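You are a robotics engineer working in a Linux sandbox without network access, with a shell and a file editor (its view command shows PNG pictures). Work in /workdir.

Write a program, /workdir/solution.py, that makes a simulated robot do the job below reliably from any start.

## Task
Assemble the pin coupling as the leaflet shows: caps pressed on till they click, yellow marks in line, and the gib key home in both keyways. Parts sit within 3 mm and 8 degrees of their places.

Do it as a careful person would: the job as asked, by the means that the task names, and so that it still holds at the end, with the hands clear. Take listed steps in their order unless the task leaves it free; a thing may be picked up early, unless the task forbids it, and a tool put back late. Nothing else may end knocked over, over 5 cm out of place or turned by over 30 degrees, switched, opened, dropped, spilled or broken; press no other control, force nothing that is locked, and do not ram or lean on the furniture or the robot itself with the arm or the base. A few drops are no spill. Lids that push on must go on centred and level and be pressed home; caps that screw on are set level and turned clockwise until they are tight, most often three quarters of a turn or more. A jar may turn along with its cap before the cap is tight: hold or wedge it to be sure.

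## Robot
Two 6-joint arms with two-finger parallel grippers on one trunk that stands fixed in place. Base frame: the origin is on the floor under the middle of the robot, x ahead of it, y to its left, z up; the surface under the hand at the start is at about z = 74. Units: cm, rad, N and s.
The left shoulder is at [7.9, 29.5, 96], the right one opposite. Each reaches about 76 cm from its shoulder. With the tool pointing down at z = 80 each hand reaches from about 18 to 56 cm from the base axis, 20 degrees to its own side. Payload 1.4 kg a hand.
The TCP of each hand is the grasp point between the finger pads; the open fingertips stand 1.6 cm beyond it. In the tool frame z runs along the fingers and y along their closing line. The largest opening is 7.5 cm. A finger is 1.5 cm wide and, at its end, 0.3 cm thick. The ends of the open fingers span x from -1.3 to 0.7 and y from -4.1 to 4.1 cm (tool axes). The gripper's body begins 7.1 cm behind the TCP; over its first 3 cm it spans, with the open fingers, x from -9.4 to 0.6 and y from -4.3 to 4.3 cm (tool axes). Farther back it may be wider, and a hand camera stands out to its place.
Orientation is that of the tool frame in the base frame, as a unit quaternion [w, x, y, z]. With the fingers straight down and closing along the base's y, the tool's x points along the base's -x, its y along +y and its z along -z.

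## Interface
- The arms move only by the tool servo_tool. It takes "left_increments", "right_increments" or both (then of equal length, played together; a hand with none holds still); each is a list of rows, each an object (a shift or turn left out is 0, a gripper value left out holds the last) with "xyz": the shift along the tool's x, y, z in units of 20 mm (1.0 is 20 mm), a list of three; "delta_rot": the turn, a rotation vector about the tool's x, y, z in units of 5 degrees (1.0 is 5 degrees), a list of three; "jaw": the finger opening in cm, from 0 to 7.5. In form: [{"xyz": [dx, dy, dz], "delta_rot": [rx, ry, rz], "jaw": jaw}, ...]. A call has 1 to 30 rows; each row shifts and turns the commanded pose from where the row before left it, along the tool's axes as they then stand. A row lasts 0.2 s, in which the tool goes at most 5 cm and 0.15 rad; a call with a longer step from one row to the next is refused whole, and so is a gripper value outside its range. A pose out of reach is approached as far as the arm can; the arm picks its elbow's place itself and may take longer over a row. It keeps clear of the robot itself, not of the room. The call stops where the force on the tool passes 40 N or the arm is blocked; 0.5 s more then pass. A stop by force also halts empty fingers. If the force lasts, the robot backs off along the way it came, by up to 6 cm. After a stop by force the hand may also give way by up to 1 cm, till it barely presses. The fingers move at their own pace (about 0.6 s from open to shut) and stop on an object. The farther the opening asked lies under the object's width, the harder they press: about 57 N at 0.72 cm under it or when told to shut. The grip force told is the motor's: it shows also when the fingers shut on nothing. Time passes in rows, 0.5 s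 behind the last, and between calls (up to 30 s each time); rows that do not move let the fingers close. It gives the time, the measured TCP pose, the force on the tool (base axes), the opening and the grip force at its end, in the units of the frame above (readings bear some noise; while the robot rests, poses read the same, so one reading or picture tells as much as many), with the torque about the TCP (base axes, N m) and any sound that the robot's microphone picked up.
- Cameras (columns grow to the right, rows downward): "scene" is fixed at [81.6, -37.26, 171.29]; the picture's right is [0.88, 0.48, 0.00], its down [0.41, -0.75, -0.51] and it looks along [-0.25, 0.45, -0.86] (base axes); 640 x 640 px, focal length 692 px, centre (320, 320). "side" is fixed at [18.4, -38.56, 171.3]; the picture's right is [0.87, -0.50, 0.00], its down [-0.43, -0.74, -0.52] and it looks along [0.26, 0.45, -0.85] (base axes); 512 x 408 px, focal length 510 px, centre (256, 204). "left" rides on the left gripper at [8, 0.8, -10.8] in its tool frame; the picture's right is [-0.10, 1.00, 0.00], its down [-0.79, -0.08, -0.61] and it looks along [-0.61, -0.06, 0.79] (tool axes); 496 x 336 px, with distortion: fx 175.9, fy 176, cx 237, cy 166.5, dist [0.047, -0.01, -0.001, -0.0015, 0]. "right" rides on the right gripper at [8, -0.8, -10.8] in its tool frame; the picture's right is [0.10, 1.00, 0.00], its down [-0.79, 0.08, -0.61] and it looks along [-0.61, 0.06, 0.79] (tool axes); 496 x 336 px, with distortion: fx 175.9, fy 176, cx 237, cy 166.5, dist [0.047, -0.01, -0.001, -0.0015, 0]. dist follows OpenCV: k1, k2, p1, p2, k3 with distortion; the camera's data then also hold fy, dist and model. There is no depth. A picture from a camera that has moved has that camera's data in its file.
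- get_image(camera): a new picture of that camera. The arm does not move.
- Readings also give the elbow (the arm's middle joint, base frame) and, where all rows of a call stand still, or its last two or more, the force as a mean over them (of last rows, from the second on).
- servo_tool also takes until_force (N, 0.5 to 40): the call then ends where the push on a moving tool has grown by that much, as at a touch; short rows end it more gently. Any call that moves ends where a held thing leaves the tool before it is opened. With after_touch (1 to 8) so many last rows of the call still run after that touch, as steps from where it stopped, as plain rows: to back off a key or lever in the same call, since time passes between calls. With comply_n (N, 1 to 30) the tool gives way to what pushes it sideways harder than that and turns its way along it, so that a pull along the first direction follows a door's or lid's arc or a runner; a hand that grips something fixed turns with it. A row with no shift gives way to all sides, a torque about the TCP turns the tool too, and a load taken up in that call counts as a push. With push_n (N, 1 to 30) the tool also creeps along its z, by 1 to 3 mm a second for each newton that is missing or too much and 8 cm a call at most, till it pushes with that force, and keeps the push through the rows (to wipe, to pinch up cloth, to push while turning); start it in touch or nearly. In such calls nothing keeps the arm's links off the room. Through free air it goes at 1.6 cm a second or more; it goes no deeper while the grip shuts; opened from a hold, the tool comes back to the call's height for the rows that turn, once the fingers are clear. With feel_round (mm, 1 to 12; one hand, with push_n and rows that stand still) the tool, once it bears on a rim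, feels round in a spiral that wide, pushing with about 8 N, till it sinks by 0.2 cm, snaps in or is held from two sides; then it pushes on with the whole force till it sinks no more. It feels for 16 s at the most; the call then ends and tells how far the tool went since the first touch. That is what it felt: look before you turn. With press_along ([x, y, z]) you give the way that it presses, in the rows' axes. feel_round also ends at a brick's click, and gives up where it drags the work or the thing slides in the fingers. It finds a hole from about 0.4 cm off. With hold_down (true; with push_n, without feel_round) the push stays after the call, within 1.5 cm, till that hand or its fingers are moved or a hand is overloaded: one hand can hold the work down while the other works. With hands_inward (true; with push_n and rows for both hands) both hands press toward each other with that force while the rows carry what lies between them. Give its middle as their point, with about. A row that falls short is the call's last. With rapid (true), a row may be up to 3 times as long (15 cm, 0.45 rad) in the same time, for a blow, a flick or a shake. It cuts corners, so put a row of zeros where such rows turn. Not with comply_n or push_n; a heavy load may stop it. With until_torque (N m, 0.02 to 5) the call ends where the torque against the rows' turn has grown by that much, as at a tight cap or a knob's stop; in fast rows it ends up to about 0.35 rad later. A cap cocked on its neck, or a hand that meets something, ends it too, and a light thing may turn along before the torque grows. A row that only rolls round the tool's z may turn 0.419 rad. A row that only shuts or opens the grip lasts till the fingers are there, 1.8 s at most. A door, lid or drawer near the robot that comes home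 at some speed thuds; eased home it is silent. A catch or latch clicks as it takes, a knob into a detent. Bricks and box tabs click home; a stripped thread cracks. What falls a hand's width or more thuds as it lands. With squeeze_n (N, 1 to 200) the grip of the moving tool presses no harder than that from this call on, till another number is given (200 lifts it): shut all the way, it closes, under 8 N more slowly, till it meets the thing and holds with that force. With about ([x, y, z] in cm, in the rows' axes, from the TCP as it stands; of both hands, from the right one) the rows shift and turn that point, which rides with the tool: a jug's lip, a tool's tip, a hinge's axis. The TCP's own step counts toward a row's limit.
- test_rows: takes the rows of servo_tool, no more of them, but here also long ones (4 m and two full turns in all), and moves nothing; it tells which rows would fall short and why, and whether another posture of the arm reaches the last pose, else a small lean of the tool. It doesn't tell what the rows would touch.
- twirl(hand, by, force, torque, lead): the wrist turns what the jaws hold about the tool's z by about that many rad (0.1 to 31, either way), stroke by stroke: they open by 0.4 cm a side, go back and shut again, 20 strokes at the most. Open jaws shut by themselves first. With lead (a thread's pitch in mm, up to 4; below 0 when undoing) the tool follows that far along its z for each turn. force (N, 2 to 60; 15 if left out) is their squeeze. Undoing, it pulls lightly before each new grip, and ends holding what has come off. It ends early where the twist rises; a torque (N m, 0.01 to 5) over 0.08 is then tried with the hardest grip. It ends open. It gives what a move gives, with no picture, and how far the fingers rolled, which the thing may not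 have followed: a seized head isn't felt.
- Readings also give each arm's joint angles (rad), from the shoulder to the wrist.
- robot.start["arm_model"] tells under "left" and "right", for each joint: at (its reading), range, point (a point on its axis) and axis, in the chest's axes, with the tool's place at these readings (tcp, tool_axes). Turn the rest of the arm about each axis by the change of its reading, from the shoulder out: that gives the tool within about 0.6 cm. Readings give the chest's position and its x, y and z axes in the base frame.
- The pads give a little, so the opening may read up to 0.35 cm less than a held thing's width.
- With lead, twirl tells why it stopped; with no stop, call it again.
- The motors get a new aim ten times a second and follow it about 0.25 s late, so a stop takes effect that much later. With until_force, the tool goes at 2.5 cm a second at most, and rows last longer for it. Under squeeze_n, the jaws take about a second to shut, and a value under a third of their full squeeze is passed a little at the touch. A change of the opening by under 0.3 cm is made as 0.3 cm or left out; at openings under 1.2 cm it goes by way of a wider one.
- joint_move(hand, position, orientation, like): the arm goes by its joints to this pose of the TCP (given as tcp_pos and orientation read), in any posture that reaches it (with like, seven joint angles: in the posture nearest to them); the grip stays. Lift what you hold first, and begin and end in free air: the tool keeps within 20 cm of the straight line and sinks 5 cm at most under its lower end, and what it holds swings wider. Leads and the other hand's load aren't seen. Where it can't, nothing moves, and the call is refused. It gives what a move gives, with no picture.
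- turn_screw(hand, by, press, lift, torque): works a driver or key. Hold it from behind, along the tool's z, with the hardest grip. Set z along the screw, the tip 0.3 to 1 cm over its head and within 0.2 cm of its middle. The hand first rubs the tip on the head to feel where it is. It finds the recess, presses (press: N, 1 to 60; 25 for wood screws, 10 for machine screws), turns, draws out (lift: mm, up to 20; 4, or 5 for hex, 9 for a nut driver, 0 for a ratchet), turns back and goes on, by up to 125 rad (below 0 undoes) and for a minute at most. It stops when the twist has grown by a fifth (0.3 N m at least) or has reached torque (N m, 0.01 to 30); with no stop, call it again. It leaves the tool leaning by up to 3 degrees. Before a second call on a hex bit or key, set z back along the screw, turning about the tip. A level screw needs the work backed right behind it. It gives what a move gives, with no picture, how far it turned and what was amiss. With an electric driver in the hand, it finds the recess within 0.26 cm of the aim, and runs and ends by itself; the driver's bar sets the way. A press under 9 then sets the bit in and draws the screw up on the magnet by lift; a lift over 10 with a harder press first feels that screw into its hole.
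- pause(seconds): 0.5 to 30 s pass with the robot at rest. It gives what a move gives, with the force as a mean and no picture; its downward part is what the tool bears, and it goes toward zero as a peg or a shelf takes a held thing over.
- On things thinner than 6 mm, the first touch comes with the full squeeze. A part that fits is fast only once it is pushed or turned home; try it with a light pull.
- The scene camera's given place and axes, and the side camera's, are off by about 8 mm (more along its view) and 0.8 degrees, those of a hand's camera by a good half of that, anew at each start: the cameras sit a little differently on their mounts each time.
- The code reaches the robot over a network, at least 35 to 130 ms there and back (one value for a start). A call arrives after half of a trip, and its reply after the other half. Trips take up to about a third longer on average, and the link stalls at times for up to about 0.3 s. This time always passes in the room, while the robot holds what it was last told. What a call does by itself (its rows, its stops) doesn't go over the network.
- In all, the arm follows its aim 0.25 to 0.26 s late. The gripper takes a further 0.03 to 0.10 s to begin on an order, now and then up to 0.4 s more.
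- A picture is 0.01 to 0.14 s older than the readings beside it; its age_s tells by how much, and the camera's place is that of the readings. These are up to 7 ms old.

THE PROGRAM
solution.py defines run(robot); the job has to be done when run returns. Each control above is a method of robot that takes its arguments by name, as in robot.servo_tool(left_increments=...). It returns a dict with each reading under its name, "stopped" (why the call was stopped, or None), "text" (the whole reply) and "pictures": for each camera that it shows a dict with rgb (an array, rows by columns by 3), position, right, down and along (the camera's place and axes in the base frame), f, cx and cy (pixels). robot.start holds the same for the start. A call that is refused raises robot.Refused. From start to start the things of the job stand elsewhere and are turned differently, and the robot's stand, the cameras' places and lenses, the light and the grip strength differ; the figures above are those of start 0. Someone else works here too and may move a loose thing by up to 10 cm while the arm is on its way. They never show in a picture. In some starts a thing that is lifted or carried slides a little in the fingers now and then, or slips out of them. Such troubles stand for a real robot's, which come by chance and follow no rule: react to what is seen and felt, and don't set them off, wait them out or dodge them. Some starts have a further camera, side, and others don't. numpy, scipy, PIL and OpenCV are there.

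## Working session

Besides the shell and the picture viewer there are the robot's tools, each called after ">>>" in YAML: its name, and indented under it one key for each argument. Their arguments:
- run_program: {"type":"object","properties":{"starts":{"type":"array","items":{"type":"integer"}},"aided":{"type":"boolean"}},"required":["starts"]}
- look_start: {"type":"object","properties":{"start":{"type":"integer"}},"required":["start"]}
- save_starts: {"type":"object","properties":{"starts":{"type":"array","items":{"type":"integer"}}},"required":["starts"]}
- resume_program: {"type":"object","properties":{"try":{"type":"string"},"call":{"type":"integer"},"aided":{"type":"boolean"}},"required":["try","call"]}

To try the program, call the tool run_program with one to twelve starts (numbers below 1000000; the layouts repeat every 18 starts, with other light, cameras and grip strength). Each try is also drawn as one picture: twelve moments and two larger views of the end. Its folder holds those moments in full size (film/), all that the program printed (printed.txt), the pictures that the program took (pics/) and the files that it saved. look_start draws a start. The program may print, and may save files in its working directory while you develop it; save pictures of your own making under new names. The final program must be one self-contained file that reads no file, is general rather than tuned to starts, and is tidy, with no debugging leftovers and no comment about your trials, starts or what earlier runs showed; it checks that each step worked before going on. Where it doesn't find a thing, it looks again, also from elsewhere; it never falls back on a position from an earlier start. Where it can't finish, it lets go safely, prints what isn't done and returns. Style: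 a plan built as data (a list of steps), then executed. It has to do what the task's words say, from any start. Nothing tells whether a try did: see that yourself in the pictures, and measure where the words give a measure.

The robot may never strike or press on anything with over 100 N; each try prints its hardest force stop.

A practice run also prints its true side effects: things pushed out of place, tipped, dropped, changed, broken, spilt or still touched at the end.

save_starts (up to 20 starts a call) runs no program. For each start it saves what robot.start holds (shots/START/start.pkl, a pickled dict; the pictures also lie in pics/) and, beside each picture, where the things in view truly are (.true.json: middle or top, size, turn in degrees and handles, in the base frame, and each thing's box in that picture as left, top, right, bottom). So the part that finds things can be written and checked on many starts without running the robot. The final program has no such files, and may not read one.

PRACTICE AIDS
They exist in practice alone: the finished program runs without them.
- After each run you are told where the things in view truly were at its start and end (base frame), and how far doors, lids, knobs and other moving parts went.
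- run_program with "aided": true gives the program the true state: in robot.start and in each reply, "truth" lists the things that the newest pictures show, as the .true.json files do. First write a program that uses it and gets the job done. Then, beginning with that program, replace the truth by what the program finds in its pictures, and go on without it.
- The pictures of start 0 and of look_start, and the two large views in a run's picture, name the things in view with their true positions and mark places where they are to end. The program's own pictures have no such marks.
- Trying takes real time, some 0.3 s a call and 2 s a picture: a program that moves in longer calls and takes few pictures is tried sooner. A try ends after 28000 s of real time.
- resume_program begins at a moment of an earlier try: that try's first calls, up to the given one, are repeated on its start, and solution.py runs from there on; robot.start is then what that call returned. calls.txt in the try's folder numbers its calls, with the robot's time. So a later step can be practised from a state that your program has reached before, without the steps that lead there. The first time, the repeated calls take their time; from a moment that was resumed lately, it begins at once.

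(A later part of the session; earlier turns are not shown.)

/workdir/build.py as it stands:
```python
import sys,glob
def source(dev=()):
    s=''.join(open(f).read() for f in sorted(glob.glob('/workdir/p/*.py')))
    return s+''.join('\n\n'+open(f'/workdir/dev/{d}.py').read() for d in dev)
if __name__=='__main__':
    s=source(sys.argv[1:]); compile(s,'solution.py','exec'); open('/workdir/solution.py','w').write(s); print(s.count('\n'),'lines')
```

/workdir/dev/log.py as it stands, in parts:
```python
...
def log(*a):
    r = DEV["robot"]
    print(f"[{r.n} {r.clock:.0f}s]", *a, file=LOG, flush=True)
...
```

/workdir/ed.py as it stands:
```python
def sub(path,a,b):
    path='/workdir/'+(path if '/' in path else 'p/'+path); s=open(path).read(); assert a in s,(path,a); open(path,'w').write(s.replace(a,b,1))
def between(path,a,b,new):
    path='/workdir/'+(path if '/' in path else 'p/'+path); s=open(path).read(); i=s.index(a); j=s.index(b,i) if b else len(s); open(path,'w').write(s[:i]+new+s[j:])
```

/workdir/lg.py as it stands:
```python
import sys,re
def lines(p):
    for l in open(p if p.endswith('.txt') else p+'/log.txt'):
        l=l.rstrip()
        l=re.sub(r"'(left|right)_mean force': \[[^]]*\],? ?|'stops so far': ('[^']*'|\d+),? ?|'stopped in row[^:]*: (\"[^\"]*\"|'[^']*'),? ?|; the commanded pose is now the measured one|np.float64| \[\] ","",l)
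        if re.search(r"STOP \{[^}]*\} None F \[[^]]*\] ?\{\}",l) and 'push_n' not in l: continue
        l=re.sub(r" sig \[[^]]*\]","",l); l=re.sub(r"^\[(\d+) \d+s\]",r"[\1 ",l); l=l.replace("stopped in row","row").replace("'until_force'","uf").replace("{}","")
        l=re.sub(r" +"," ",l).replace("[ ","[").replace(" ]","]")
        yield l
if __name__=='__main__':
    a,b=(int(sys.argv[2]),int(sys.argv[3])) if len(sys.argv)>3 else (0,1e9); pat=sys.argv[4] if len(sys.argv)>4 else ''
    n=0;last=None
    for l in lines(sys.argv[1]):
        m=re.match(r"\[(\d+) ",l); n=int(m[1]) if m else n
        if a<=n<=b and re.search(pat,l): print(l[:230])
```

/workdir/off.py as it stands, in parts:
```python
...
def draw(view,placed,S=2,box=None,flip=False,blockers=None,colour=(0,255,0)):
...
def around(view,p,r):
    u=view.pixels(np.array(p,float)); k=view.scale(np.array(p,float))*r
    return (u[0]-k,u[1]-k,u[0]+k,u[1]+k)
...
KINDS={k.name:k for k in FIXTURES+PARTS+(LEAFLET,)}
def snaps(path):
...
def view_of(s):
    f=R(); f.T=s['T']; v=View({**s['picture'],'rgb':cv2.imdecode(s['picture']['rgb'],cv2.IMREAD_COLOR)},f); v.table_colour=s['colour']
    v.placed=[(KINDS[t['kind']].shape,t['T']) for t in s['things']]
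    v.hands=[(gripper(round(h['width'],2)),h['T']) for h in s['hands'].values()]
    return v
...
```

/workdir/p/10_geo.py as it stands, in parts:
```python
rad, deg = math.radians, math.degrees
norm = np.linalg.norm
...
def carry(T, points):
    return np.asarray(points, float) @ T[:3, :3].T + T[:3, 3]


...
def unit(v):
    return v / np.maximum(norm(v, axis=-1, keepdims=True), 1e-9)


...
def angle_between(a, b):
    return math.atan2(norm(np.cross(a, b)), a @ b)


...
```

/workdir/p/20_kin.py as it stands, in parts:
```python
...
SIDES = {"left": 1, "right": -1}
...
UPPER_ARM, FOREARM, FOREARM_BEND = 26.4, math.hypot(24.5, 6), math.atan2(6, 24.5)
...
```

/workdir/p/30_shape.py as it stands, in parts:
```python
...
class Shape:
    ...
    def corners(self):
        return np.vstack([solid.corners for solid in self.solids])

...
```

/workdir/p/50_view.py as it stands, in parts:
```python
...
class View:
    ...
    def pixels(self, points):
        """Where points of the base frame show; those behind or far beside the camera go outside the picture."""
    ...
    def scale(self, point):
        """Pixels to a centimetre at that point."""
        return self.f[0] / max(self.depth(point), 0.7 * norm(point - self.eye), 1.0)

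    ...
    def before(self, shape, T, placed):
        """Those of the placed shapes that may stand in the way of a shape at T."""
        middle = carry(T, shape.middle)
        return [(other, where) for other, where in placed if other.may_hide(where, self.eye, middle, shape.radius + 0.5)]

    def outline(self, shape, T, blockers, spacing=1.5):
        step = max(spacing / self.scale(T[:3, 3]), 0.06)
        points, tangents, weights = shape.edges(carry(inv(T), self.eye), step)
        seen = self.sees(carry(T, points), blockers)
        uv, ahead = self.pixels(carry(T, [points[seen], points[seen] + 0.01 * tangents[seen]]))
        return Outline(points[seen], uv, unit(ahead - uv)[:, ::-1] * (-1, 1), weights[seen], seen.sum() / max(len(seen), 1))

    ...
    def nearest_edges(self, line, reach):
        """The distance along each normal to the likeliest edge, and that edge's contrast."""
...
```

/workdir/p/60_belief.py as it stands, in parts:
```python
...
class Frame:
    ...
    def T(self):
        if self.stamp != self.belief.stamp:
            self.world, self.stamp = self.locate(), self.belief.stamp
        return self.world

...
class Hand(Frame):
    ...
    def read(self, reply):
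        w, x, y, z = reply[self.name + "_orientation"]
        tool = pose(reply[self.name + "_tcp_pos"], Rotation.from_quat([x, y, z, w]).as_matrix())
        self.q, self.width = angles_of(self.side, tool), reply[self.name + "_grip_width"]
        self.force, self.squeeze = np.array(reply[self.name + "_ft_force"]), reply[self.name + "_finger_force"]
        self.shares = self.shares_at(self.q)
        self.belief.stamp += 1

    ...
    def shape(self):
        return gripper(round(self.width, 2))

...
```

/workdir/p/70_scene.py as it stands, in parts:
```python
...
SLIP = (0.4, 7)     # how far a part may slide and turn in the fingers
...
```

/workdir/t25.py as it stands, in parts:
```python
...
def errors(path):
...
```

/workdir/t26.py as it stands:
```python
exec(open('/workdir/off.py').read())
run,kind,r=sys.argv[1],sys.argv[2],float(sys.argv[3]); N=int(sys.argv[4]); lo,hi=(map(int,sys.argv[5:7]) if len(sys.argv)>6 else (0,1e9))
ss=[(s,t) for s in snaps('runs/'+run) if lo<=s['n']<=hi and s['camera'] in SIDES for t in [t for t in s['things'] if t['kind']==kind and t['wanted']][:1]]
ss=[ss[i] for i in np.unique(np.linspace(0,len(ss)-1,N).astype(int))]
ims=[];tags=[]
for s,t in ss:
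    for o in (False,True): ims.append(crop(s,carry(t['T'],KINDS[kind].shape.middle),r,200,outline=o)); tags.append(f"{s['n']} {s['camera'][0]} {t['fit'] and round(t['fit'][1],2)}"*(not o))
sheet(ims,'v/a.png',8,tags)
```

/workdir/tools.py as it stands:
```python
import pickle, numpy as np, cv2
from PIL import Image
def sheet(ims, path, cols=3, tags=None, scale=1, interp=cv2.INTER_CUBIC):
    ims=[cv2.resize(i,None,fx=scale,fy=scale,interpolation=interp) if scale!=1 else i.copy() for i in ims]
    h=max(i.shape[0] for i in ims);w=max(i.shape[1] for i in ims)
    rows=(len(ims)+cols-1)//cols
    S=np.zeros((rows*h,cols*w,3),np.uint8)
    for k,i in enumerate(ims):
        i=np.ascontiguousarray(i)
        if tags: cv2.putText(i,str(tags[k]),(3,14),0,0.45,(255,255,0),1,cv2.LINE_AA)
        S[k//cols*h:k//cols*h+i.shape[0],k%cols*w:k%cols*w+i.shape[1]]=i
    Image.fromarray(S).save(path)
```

```bash
cd /workdir; python3 - <<'E'
from ed import *
sub('./lg.py',"""l=l.replace("stopped in row",""","""l=re.sub(r"'press_along': \\[[^]]*\\],? ?","",l); l=l.replace("stopped in row",""")
E
cat > t42.py <<'E'
"t42.py RUN a b : held thing's estimate against truth, per look"
exec(open('/workdir/t25.py').read().split("if __name__")[0])
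a,b=map(int,sys.argv[2:4]); rows={}
for s,t,x,e,d,M in errors('runs/'+sys.argv[1]):
    if a<=s['n']<=b: print(s['n'],s['camera'][0],x['centre'],'tilt',x['tilt'],round(deg(angle_between(t['T'][:3,2],Z)),1),'err',e.round(1),t['fit'] and round(t['fit'][1],2),'F',[h['force'] for h in s['hands'].values() if h['held']][0], 'q2',[round(deg(h['q'][2]-FOREARM_BEND)) for h in s['hands'].values() if h['held']][0])
E
python3 t42.py 011_start60 130 156; python3 lg.py runs/011_start60 139 156 STOP; python3 t26.py 011_start60 pin 3 8 130 156
```

```text
130 l [58.4, -3.3, 82.1] tilt 1 0.7 err [ 0.7 -0.2  0. ] 0.32 F [-1.4  0.8  0.9] q2 44
131 r [58.4, -3.3, 82.1] tilt 1 0.6 err [ 0.5 -0.2  0.1] 0.24 F [-1.4  0.8  0.9] q2 44
133 l [58.4, -3.4, 81.8] tilt 1 0.8 err [ 0.5 -0.2  0.5] 0.26 F [-4.3  2.6  0.2] q2 44
134 r [58.4, -3.4, 81.8] tilt 1 0.8 err [ 0.5 -0.2  0.5] None F [-4.3  2.6  0.2] q2 44
136 l [58.5, -3.5, 81.2] tilt 1 0.7 err [-0.2  0.1  0.5] 0.3 F [-4.3  3.8 -0.2] q2 44
137 r [58.5, -3.5, 81.2] tilt 1 0.7 err [-0.2  0.1  0.5] None F [-4.3  3.8 -0.2] q2 44
140 l [58.4, -3.4, 83.6] tilt 1 0.7 err [ 0.7 -0.9  0.2] 0.37 F [ 3.1 -1.6 -0.5] q2 41
141 r [58.4, -3.4, 83.6] tilt 1 0.6 err [ 0.7 -0.9  0.3] 0.37 F [ 3.1 -1.6 -0.5] q2 41
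143 l [58.1, -3.3, 82.2] tilt 2 0.8 err [ 0.8 -0.2  0.2] 0.35 F [ 1.9 -1.5  0.3] q2 44
144 r [58.1, -3.3, 82.2] tilt 2 0.8 err [ 0.8 -0.2  0.3] None F [ 1.9 -1.5  0.3] q2 44
146 l [58.4, -3.4, 82.2] tilt 1 0.6 err [ 0.6 -0.8 -0.3] 0.33 F [-4.1  2.7  0.2] q2 43
147 r [58.4, -3.4, 82.2] tilt 1 0.6 err [ 0.5 -0.8 -0.3] None F [-4.1  2.7  0.2] q2 43
149 l [58.5, -3.4, 80.2] tilt 1 0.8 err [ 0.1 -0.7 -0.1] 0.23 F [-5.1  3.5  0.5] q2 45
150 r [58.5, -3.4, 80.2] tilt 1 3.1 err [ 5.3 -3.8 -1. ] 0.38 F [-5.1  3.5  0.5] q2 45
153 l [58.5, -3.4, 80.2] tilt 1 3.5 err [ 5.4 -3.9 -1.1] None F [-6.7  3.3  3. ] q2 46
154 r [58.5, -3.4, 80.2] tilt 1 3.3 err [ 5.7 -4.1 -0.7] 0.36 F [-6.7  3.3  3. ] q2 46
[148 STOP {uf: 8.0} row 11 (left hand): force F [-1. 0.8 0.3]
[151 STOP {'push_n': 12.0, 'feel_round': 3} None F [-4.7 1.3 9.2]{'the left tool went since the first touch': [-0.01, 0.01, -0.01]}
```

```bash
cd /workdir; sleep 200; cat > t43.py <<'E'
"jumps of held things' estimates"
exec(open('/workdir/t25.py').read().split("if __name__")[0])
import glob,re,collections
stat=collections.defaultdict(list)
for p in sorted(glob.glob('runs/011_start*/snap.pkl')):
    p=p[:-9]; L=open(p+'/log.txt').read(); slips={int(m[1]):m[2] for m in re.finditer(r"\[(\d+) \d+s\] +SLIP (.*)",L)}
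    prev=None; out=[]
    for s,t,x,e,d,M in errors(p):
        k=KINDS[t['kind']]; own=s['hands'].get(s['camera'],{}).get('held')==t['id']
        if d>16 or t['before'] is None: continue
        eb=(carry(M@t['before'],k.shape.middle)-x['centre'])*10
        tl=lambda T:deg(angle_between(T[:3,2],Z))
        if s['n'] in slips: out.append(f"{s['n']}{'o' if own else 'W'} {t['kind'][:3]} {norm(eb):.1f}>{norm(e):.1f} t{x['tilt']}:{tl(t['before']):.0f}>{tl(t['T']):.0f} r{t['fit'] and round(t['fit'][1],2)}")
        elif norm(eb)<3 and t['fit']: stat[t['kind'],own].append((norm(eb[:2]),norm(e[:2]),t['fit'][1]))
        elif not t['fit']: stat[t['kind'],own].append((np.nan,np.nan,np.nan))
    print(p[-2:],'; '.join(out))
for k,v in sorted(stat.items()):
    v=np.array(v); print(k,len(v),'fitted',np.isfinite(v[:,0]).sum(),'rms before/after',np.sqrt(np.nanmean(v[:,:2]**2,0)),'rate pct',np.nanpercentile(v[:,2],[10,50,90]))
E
python3 t43.py
```

```text
54 227W was 1.2>5.4 t1:1>1 r0.45; 229o was 5.8>0.8 t1:1>2 r0.7; 255W was 7.3>21.4 t2:1>0 r0.36; 257o was 21.5>15.2 t3:1>2 r0.75; 258W was 15.2>6.0 t3:2>18 r0.58; 299o was 5.9>2.4 t47:1>14 r0.71; 896W gib 6.4>2.8 t17:1>16 r0.66
55 85W pin 1.3>8.6 t0:0>2 r0.37; 88o pin 8.0>1.3 t1:1>2 r0.42; 283W buf 5.1>2.6 t2:1>2 r0.92; 299o buf 5.0>2.5 t25:5>10 r0.42; 530W gib 5.4>7.9 t20:1>5 r0.52
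57 219W pin 1.2>1.2 t1:1>1 rNone; 229W pin 1.5>1.5 t1:1>1 rNone; 287W pin 0.8>4.5 t1:1>4 r0.54; 672o buf 1.9>9.4 t1:1>8 r0.65; 679W buf 10.7>3.5 t9:0>7 r0.9; 681o buf 4.2>8.9 t4:1>2 r0.61; 682W buf 8.9>2.5 t4:2>1 r0.74; 714W buf 1.7>3.1 t1:1>12 r0.72; 758W buf 2.5>2.9 t2:1>3 r0.59; 763o buf 1.6>3.5 t1:1>4 r0.52; 1354W gib 2.9>3.2 t1:1>2 r0.64; 1366o gib 1.7>2.9 t1:1>7 r0.77
58 437o buf 0.9>6.9 t2:1>4 r0.63
59 
60 150W pin 0.7>6.6 t1:1>3 r0.38; 159W pin 7.7>2.1 t4:1>4 r0.37; 171W pin 0.8>6.7 t1:1>1 r0.45; 179o pin 7.7>2.0 t3:1>2 r0.42; 438o buf 2.7>1.0 t17:1>10 r0.73; 442o buf 4.2>2.4 t30:10>27 r0.53; 501o buf 3.1>0.9 t6:1>10 r0.47; 591o buf 2.0>1.3 t6:1>1 rNone; 627o buf 1.4>1.1 t3:1>9 r0.44; 915o sha 2.6>2.3 t1:1>10 r0.65; 990W gib 6.1>7.2 t18:1>16 r0.69
61 218W was 0.5>5.4 t1:1>4 r0.41; 222W was 5.5>1.7 t2:3>3 r0.68; 308W buf 3.2>2.8 t2:1>15 r0.59; 590o sha 2.0>13.6 t2:1>9 r0.49
62 199W was 0.8>6.0 t1:1>5 r0.45; 203W was 6.0>1.5 t6:2>2 r0.53; 377W buf 1.9>3.3 t3:1>3 r0.63; 379o buf 2.8>5.8 t5:0>8 r0.53; 380W buf 5.8>2.6 t5:8>0 r0.63; 382o buf 2.3>5.3 t5:0>9 r0.49; 383W buf 5.4>2.0 t5:9>1 r0.64; 614W buf 0.8>1.3 t0:3>2 r0.68
66 45W cen 3.0>8.9 t43:1>3 r0.36; 58W cen 7.9>8.0 t44:2>6 r0.39; 67W cen 7.4>2.7 t30:2>1 r0.4; 373W was 1.3>14.0 t0:0>2 r0.5; 376o was 12.3>1.9 t3:1>3 r0.67; 450W buf 4.4>2.6 t1:2>10 r0.68; 465o buf 1.5>5.4 t1:1>11 r0.68; 912W gib 4.0>5.0 t20:1>5 r0.59; 915W gib 4.1>2.8 t16:2>13 r0.72
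68 177W pin 0.3>4.9 t1:1>4 r0.42; 212W was 0.6>3.5 t3:1>1 r0.36; 253W was 1.2>7.2 t1:0>4 r0.6; 256o was 6.7>3.7 t3:0>5 r0.68; 284W was 8.7>9.6 t1:0>5 r0.35; 286o was 10.4>3.0 t4:1>6 r0.61; 302W was 8.2>8.2 t1:1>1 rNone; 368o was 1.6>6.4 t1:1>3 r0.62; 433W was 1.0>5.9 t2:1>8 r0.43; 494o buf 2.6>4.8 t2:1>1 r0.91; 501W buf 0.6>3.1 t1:1>2 r0.7; 503o buf 3.6>5.1 t2:0>1 r0.92; 510o buf 3.1>7.0 t24:1>3 r0.56; 532o buf 1.7>1.5 t13:2>16 r0.62
('buffer', False) 203 fitted 162 rms before/after [1.11 0.97] rate pct [0.43 0.65 0.84]
('buffer', True) 197 fitted 188 rms before/after [1.17 1.27] rate pct [0.45 0.58 0.68]
('centring piece', False) 59 fitted 54 rms before/after [0.94 0.71] rate pct [0.39 0.48 0.57]
('centring piece', True) 56 fitted 56 rms before/after [1.26 0.9 ] rate pct [0.48 0.67 0.7 ]
('gib key', False) 33 fitted 20 rms before/after [1.33 0.77] rate pct [0.5  0.62 0.68]
('gib key', True) 26 fitted 17 rms before/after [1.13 1.06] rate pct [0.7  0.79 0.85]
('pin', False) 170 fitted 62 rms before/after [0.9  0.66] rate pct [0.25 0.31 0.4 ]
('pin', True) 178 fitted 148 rms before/after [1.12 0.78] rate pct [0.27 0.36 0.44]
('shaft', False) 51 fitted 50 rms before/after [1.02 1.  ] rate pct [0.39 0.61 0.71]
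('shaft', True) 49 fitted 49 rms before/after [1.35 1.  ] rate pct [0.41 0.66 0.75]
('upper half', False) 88 fitted 88 rms before/after [0.57 0.56] rate pct [0.52 0.62 0.74]
('upper half', True) 81 fitted 81 rms before/after [1.08 0.55] rate pct [0.62 0.7  0.77]
('washer', False) 167 fitted 106 rms before/after [1.04 1.11] rate pct [0.28 0.48 0.61]
('washer', True) 149 fitted 139 rms before/after [1.31 1.07] rate pct [0.48 0.64 0.75]
```

```bash
cd /workdir; cat > t44.py <<'E'
"crops at given run:call - before | after"
exec(open('/workdir/off.py').read())
ims=[];tags=[];cache={}
for a in sys.argv[2:]:
    run,n=a.split(':'); 
    if run not in cache: cache={run:snaps(f'runs/{sys.argv[1]}_start{run}')}
    s=[s for s in cache[run] if s['n']<=int(n)][-1]
    t=([t for t in s['things'] if t['state']=='held' and t['wanted']] or [t for t in s['things'] if t['wanted']])[0]; k=KINDS[t['kind']]; v=view_of(s); c=carry(t['before'],k.shape.middle)
    for T in (None,t['before'],t['T']):
        ims.append(draw(v,[(k.shape,T)] if T is not None else [],170,around(v,c,k.shape.radius*1.6),flip=True,blockers=[x for x in v.placed if x[1] is not t['T']]+v.hands)); tags.append(f"{a} {t['fit'] and round(t['fit'][1],2)}" if T is None else '')
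sheet(ims,'v/a.png',9,tags)
E
python3 t44.py 011 57:672 57:681 57:763 58:437 61:590 66:465 68:368 68:494 62:379 60:915 60:438 60:627
```

```text
(no output)
```

View /workdir/v/a.png

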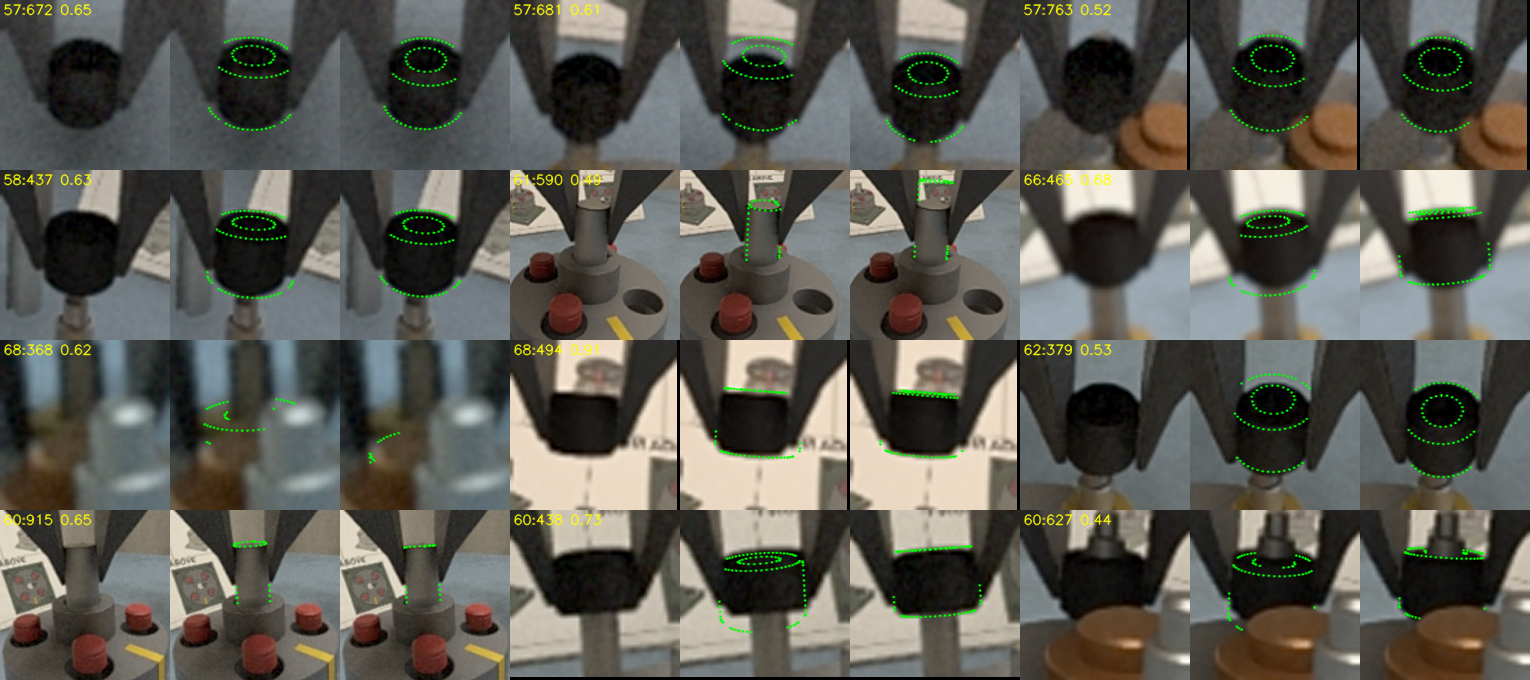

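```bash
cd /workdir; cat > t45.py <<'E'
"outline bias of things standing free: mean outward offset (px) of walls / top / bottom silhouettes against scale"
exec(open('/workdir/off.py').read())
import glob,collections
G=float(sys.argv[1]); stat=collections.defaultdict(list)
for p in sorted(glob.glob('runs/011_start*/snap.pkl')):
    for s in snaps(p[:-9]):
        if s['camera'] not in SIDES: continue
        ts=[t for t in s['things'] if t['fit'] and t['state']=='loose' and t['kind'] in('buffer','cap','washer') and t['T'][2,3]<76.5 and t['T'][2,2]>.99]
        if not ts: continue
        v=view_of(s)
        if G!=1: v.rgb=v.table_colour*(v.rgb/v.table_colour)**G
        for t in ts:
            k=KINDS[t['kind']]; T=t['T']
            l=v.outline(k.shape,T,v.before(k.shape,T,[x for x in v.placed if x[1] is not T]+v.hands),1.0)
            if l.share<0.95: continue
            c=v.pixels(carry(T,k.shape.middle)); out=np.sign(((l.uv-c)*l.normals).sum(1)); off,con=v.nearest_edges(l,1.5); off*=out
            sil=(l.weights>.9)&(norm(l.points[:,:2],axis=1)>.6*k.shape.corners[:,0].max())&(con>6)
            up=unit(v.pixels(carry(T,k.shape.middle+0.1*Z))-c); d=(l.normals*out[:,None])@up
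            side=np.cross(np.c_[l.normals*out[:,None],0*d],np.r_[up,0])[:,2]
            g=lambda m:np.median(off[m&sil]) if (m&sil).sum()>1 else np.nan
            stat[t['kind']].append((v.scale(T[:3,3]),(g((abs(d)<.3)&(side>0))+g((abs(d)<.3)&(side<0)))/2,(g(d>.9)+g(d<-.9))/2,np.nanmean([g((abs(d)>.5)&(abs(d)<.85)&(d*a>0)&(side*b>0)) for a in(1,-1) for b in(1,-1)]),int(p[-11:-9])))
for k,v in stat.items():
    v=np.array(v)
    for lo,hi in((3,6),(6,9),(9,12),(12,20)):
        m=(v[:,0]>lo)&(v[:,0]<=hi)
        if m.sum()>3: print(k,lo,hi,m.sum(),'walls/ends/corners',np.nanmedian(v[m,1:4],0),'sd',np.nanstd(v[m,1:4],0))
    print('  by start',[(int(n),round(float(np.nanmedian(v[v[:,4]==n,1])),2)) for n in np.unique(v[:,4])])
E
python3 t45.py 1 2>/dev/null; python3 t45.py 1.6 2>/dev/null
```

```text
cap 3 6 26 walls/ends/corners [-0.29 -0.29 -0.47] sd [0.11 0.13 0.15]
cap 6 9 77 walls/ends/corners [-0.29 -0.28 -0.34] sd [0.11 0.09 0.12]
cap 9 12 143 walls/ends/corners [-0.03 -0.11 -0.18] sd [0.11 0.1  0.1 ]
cap 12 20 56 walls/ends/corners [-0.01 -0.01 -0.11] sd [0.11 0.1  0.11]
  by start [(54, -0.0), (55, -0.34), (57, -0.17), (58, -0.1), (59, -0.25), (60, -0.15), (61, -0.03), (62, -0.06), (66, -0.03), (68, -0.02), (69, 0.05)]
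washer 3 6 10 walls/ends/corners [ 0.04 -0.51  0.03] sd [0.33 0.28 0.26]
washer 6 9 47 walls/ends/corners [ 0.18 -0.44  0.06] sd [0.39 0.4  0.42]
washer 9 12 132 walls/ends/corners [-0.18  0.   -0.09] sd [0.21 0.3  0.32]
washer 12 20 81 walls/ends/corners [-0.13  0.01 -0.  ] sd [0.28 0.27 0.24]
  by start [(54, -0.04), (55, 0.23), (57, -0.08), (58, -0.26), (59, -0.01), (61, -0.17), (62, -0.14), (66, -0.21), (68, -0.31), (69, -0.28)]
buffer 3 6 18 walls/ends/corners [-0.18 -0.39 -0.37] sd [0.12 0.18 0.16]
buffer 6 9 53 walls/ends/corners [-0.11 -0.2  -0.17] sd [0.14 0.18 0.18]
buffer 9 12 107 walls/ends/corners [-0.05 -0.13 -0.14] sd [0.12 0.13 0.13]
buffer 12 20 49 walls/ends/corners [ 0.04 -0.05 -0.06] sd [0.15 0.1  0.12]
  by start [(54, -0.1), (55, 0.08), (57, -0.15), (58, -0.06), (59, -0.13), (60, -0.05), (61, 0.04), (62, 0.02), (66, -0.24), (68, -0.01), (69, 0.02)]
cap 3 6 26 walls/ends/corners [-0.29 -0.07 -0.24] sd [0.23 0.08 0.09]
cap 6 9 77 walls/ends/corners [-0.49 -0.05 -0.2 ] sd [0.31 0.09 0.11]
cap 9 12 143 walls/ends/corners [0.21 0.06 0.04] sd [0.24 0.17 0.17]
cap 12 20 56 walls/ends/corners [0.2  0.11 0.02] sd [0.25 0.16 0.16]
  by start [(54, 0.22), (55, -0.34), (57, -0.03), (58, 0.03), (59, -0.33), (60, -0.07), (61, 0.29), (62, 0.07), (66, 0.24), (68, 0.28), (69, 0.26)]
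washer 3 6 10 walls/ends/corners [ 0.05 -0.58  0.08] sd [0.33 0.27 0.19]
washer 6 9 47 walls/ends/corners [-0.03 -0.52  0.03] sd [0.4  0.39 0.36]
washer 9 12 132 walls/ends/corners [-0.15  0.06  0.  ] sd [0.25 0.31 0.31]
washer 12 20 81 walls/ends/corners [-0.17  0.03  0.  ] sd [0.28 0.29 0.28]
  by start [(54, -0.08), (55, 0.22), (57, -0.08), (58, -0.19), (59, -0.19), (61, -0.1), (62, -0.26), (66, -0.15), (68, -0.07), (69, -0.29)]
buffer 3 6 18 walls/ends/corners [-0.04 -0.17 -0.14] sd [0.07 0.1  0.08]
buffer 6 9 53 walls/ends/corners [ 0.02 -0.06 -0.02] sd [0.13 0.09 0.14]
buffer 9 12 107 walls/ends/corners [0.12 0.05 0.06] sd [0.12 0.13 0.14]
buffer 12 20 49 walls/ends/corners [0.2  0.1  0.12] sd [0.1  0.09 0.12]
  by start [(54, 0.07), (55, 0.55), (57, 0.09), (58, 0.05), (59, 0.05), (60, 0.07), (61, 0.16), (62, 0.12), (66, 0.03), (68, 0.15), (69, 0.16)]
```

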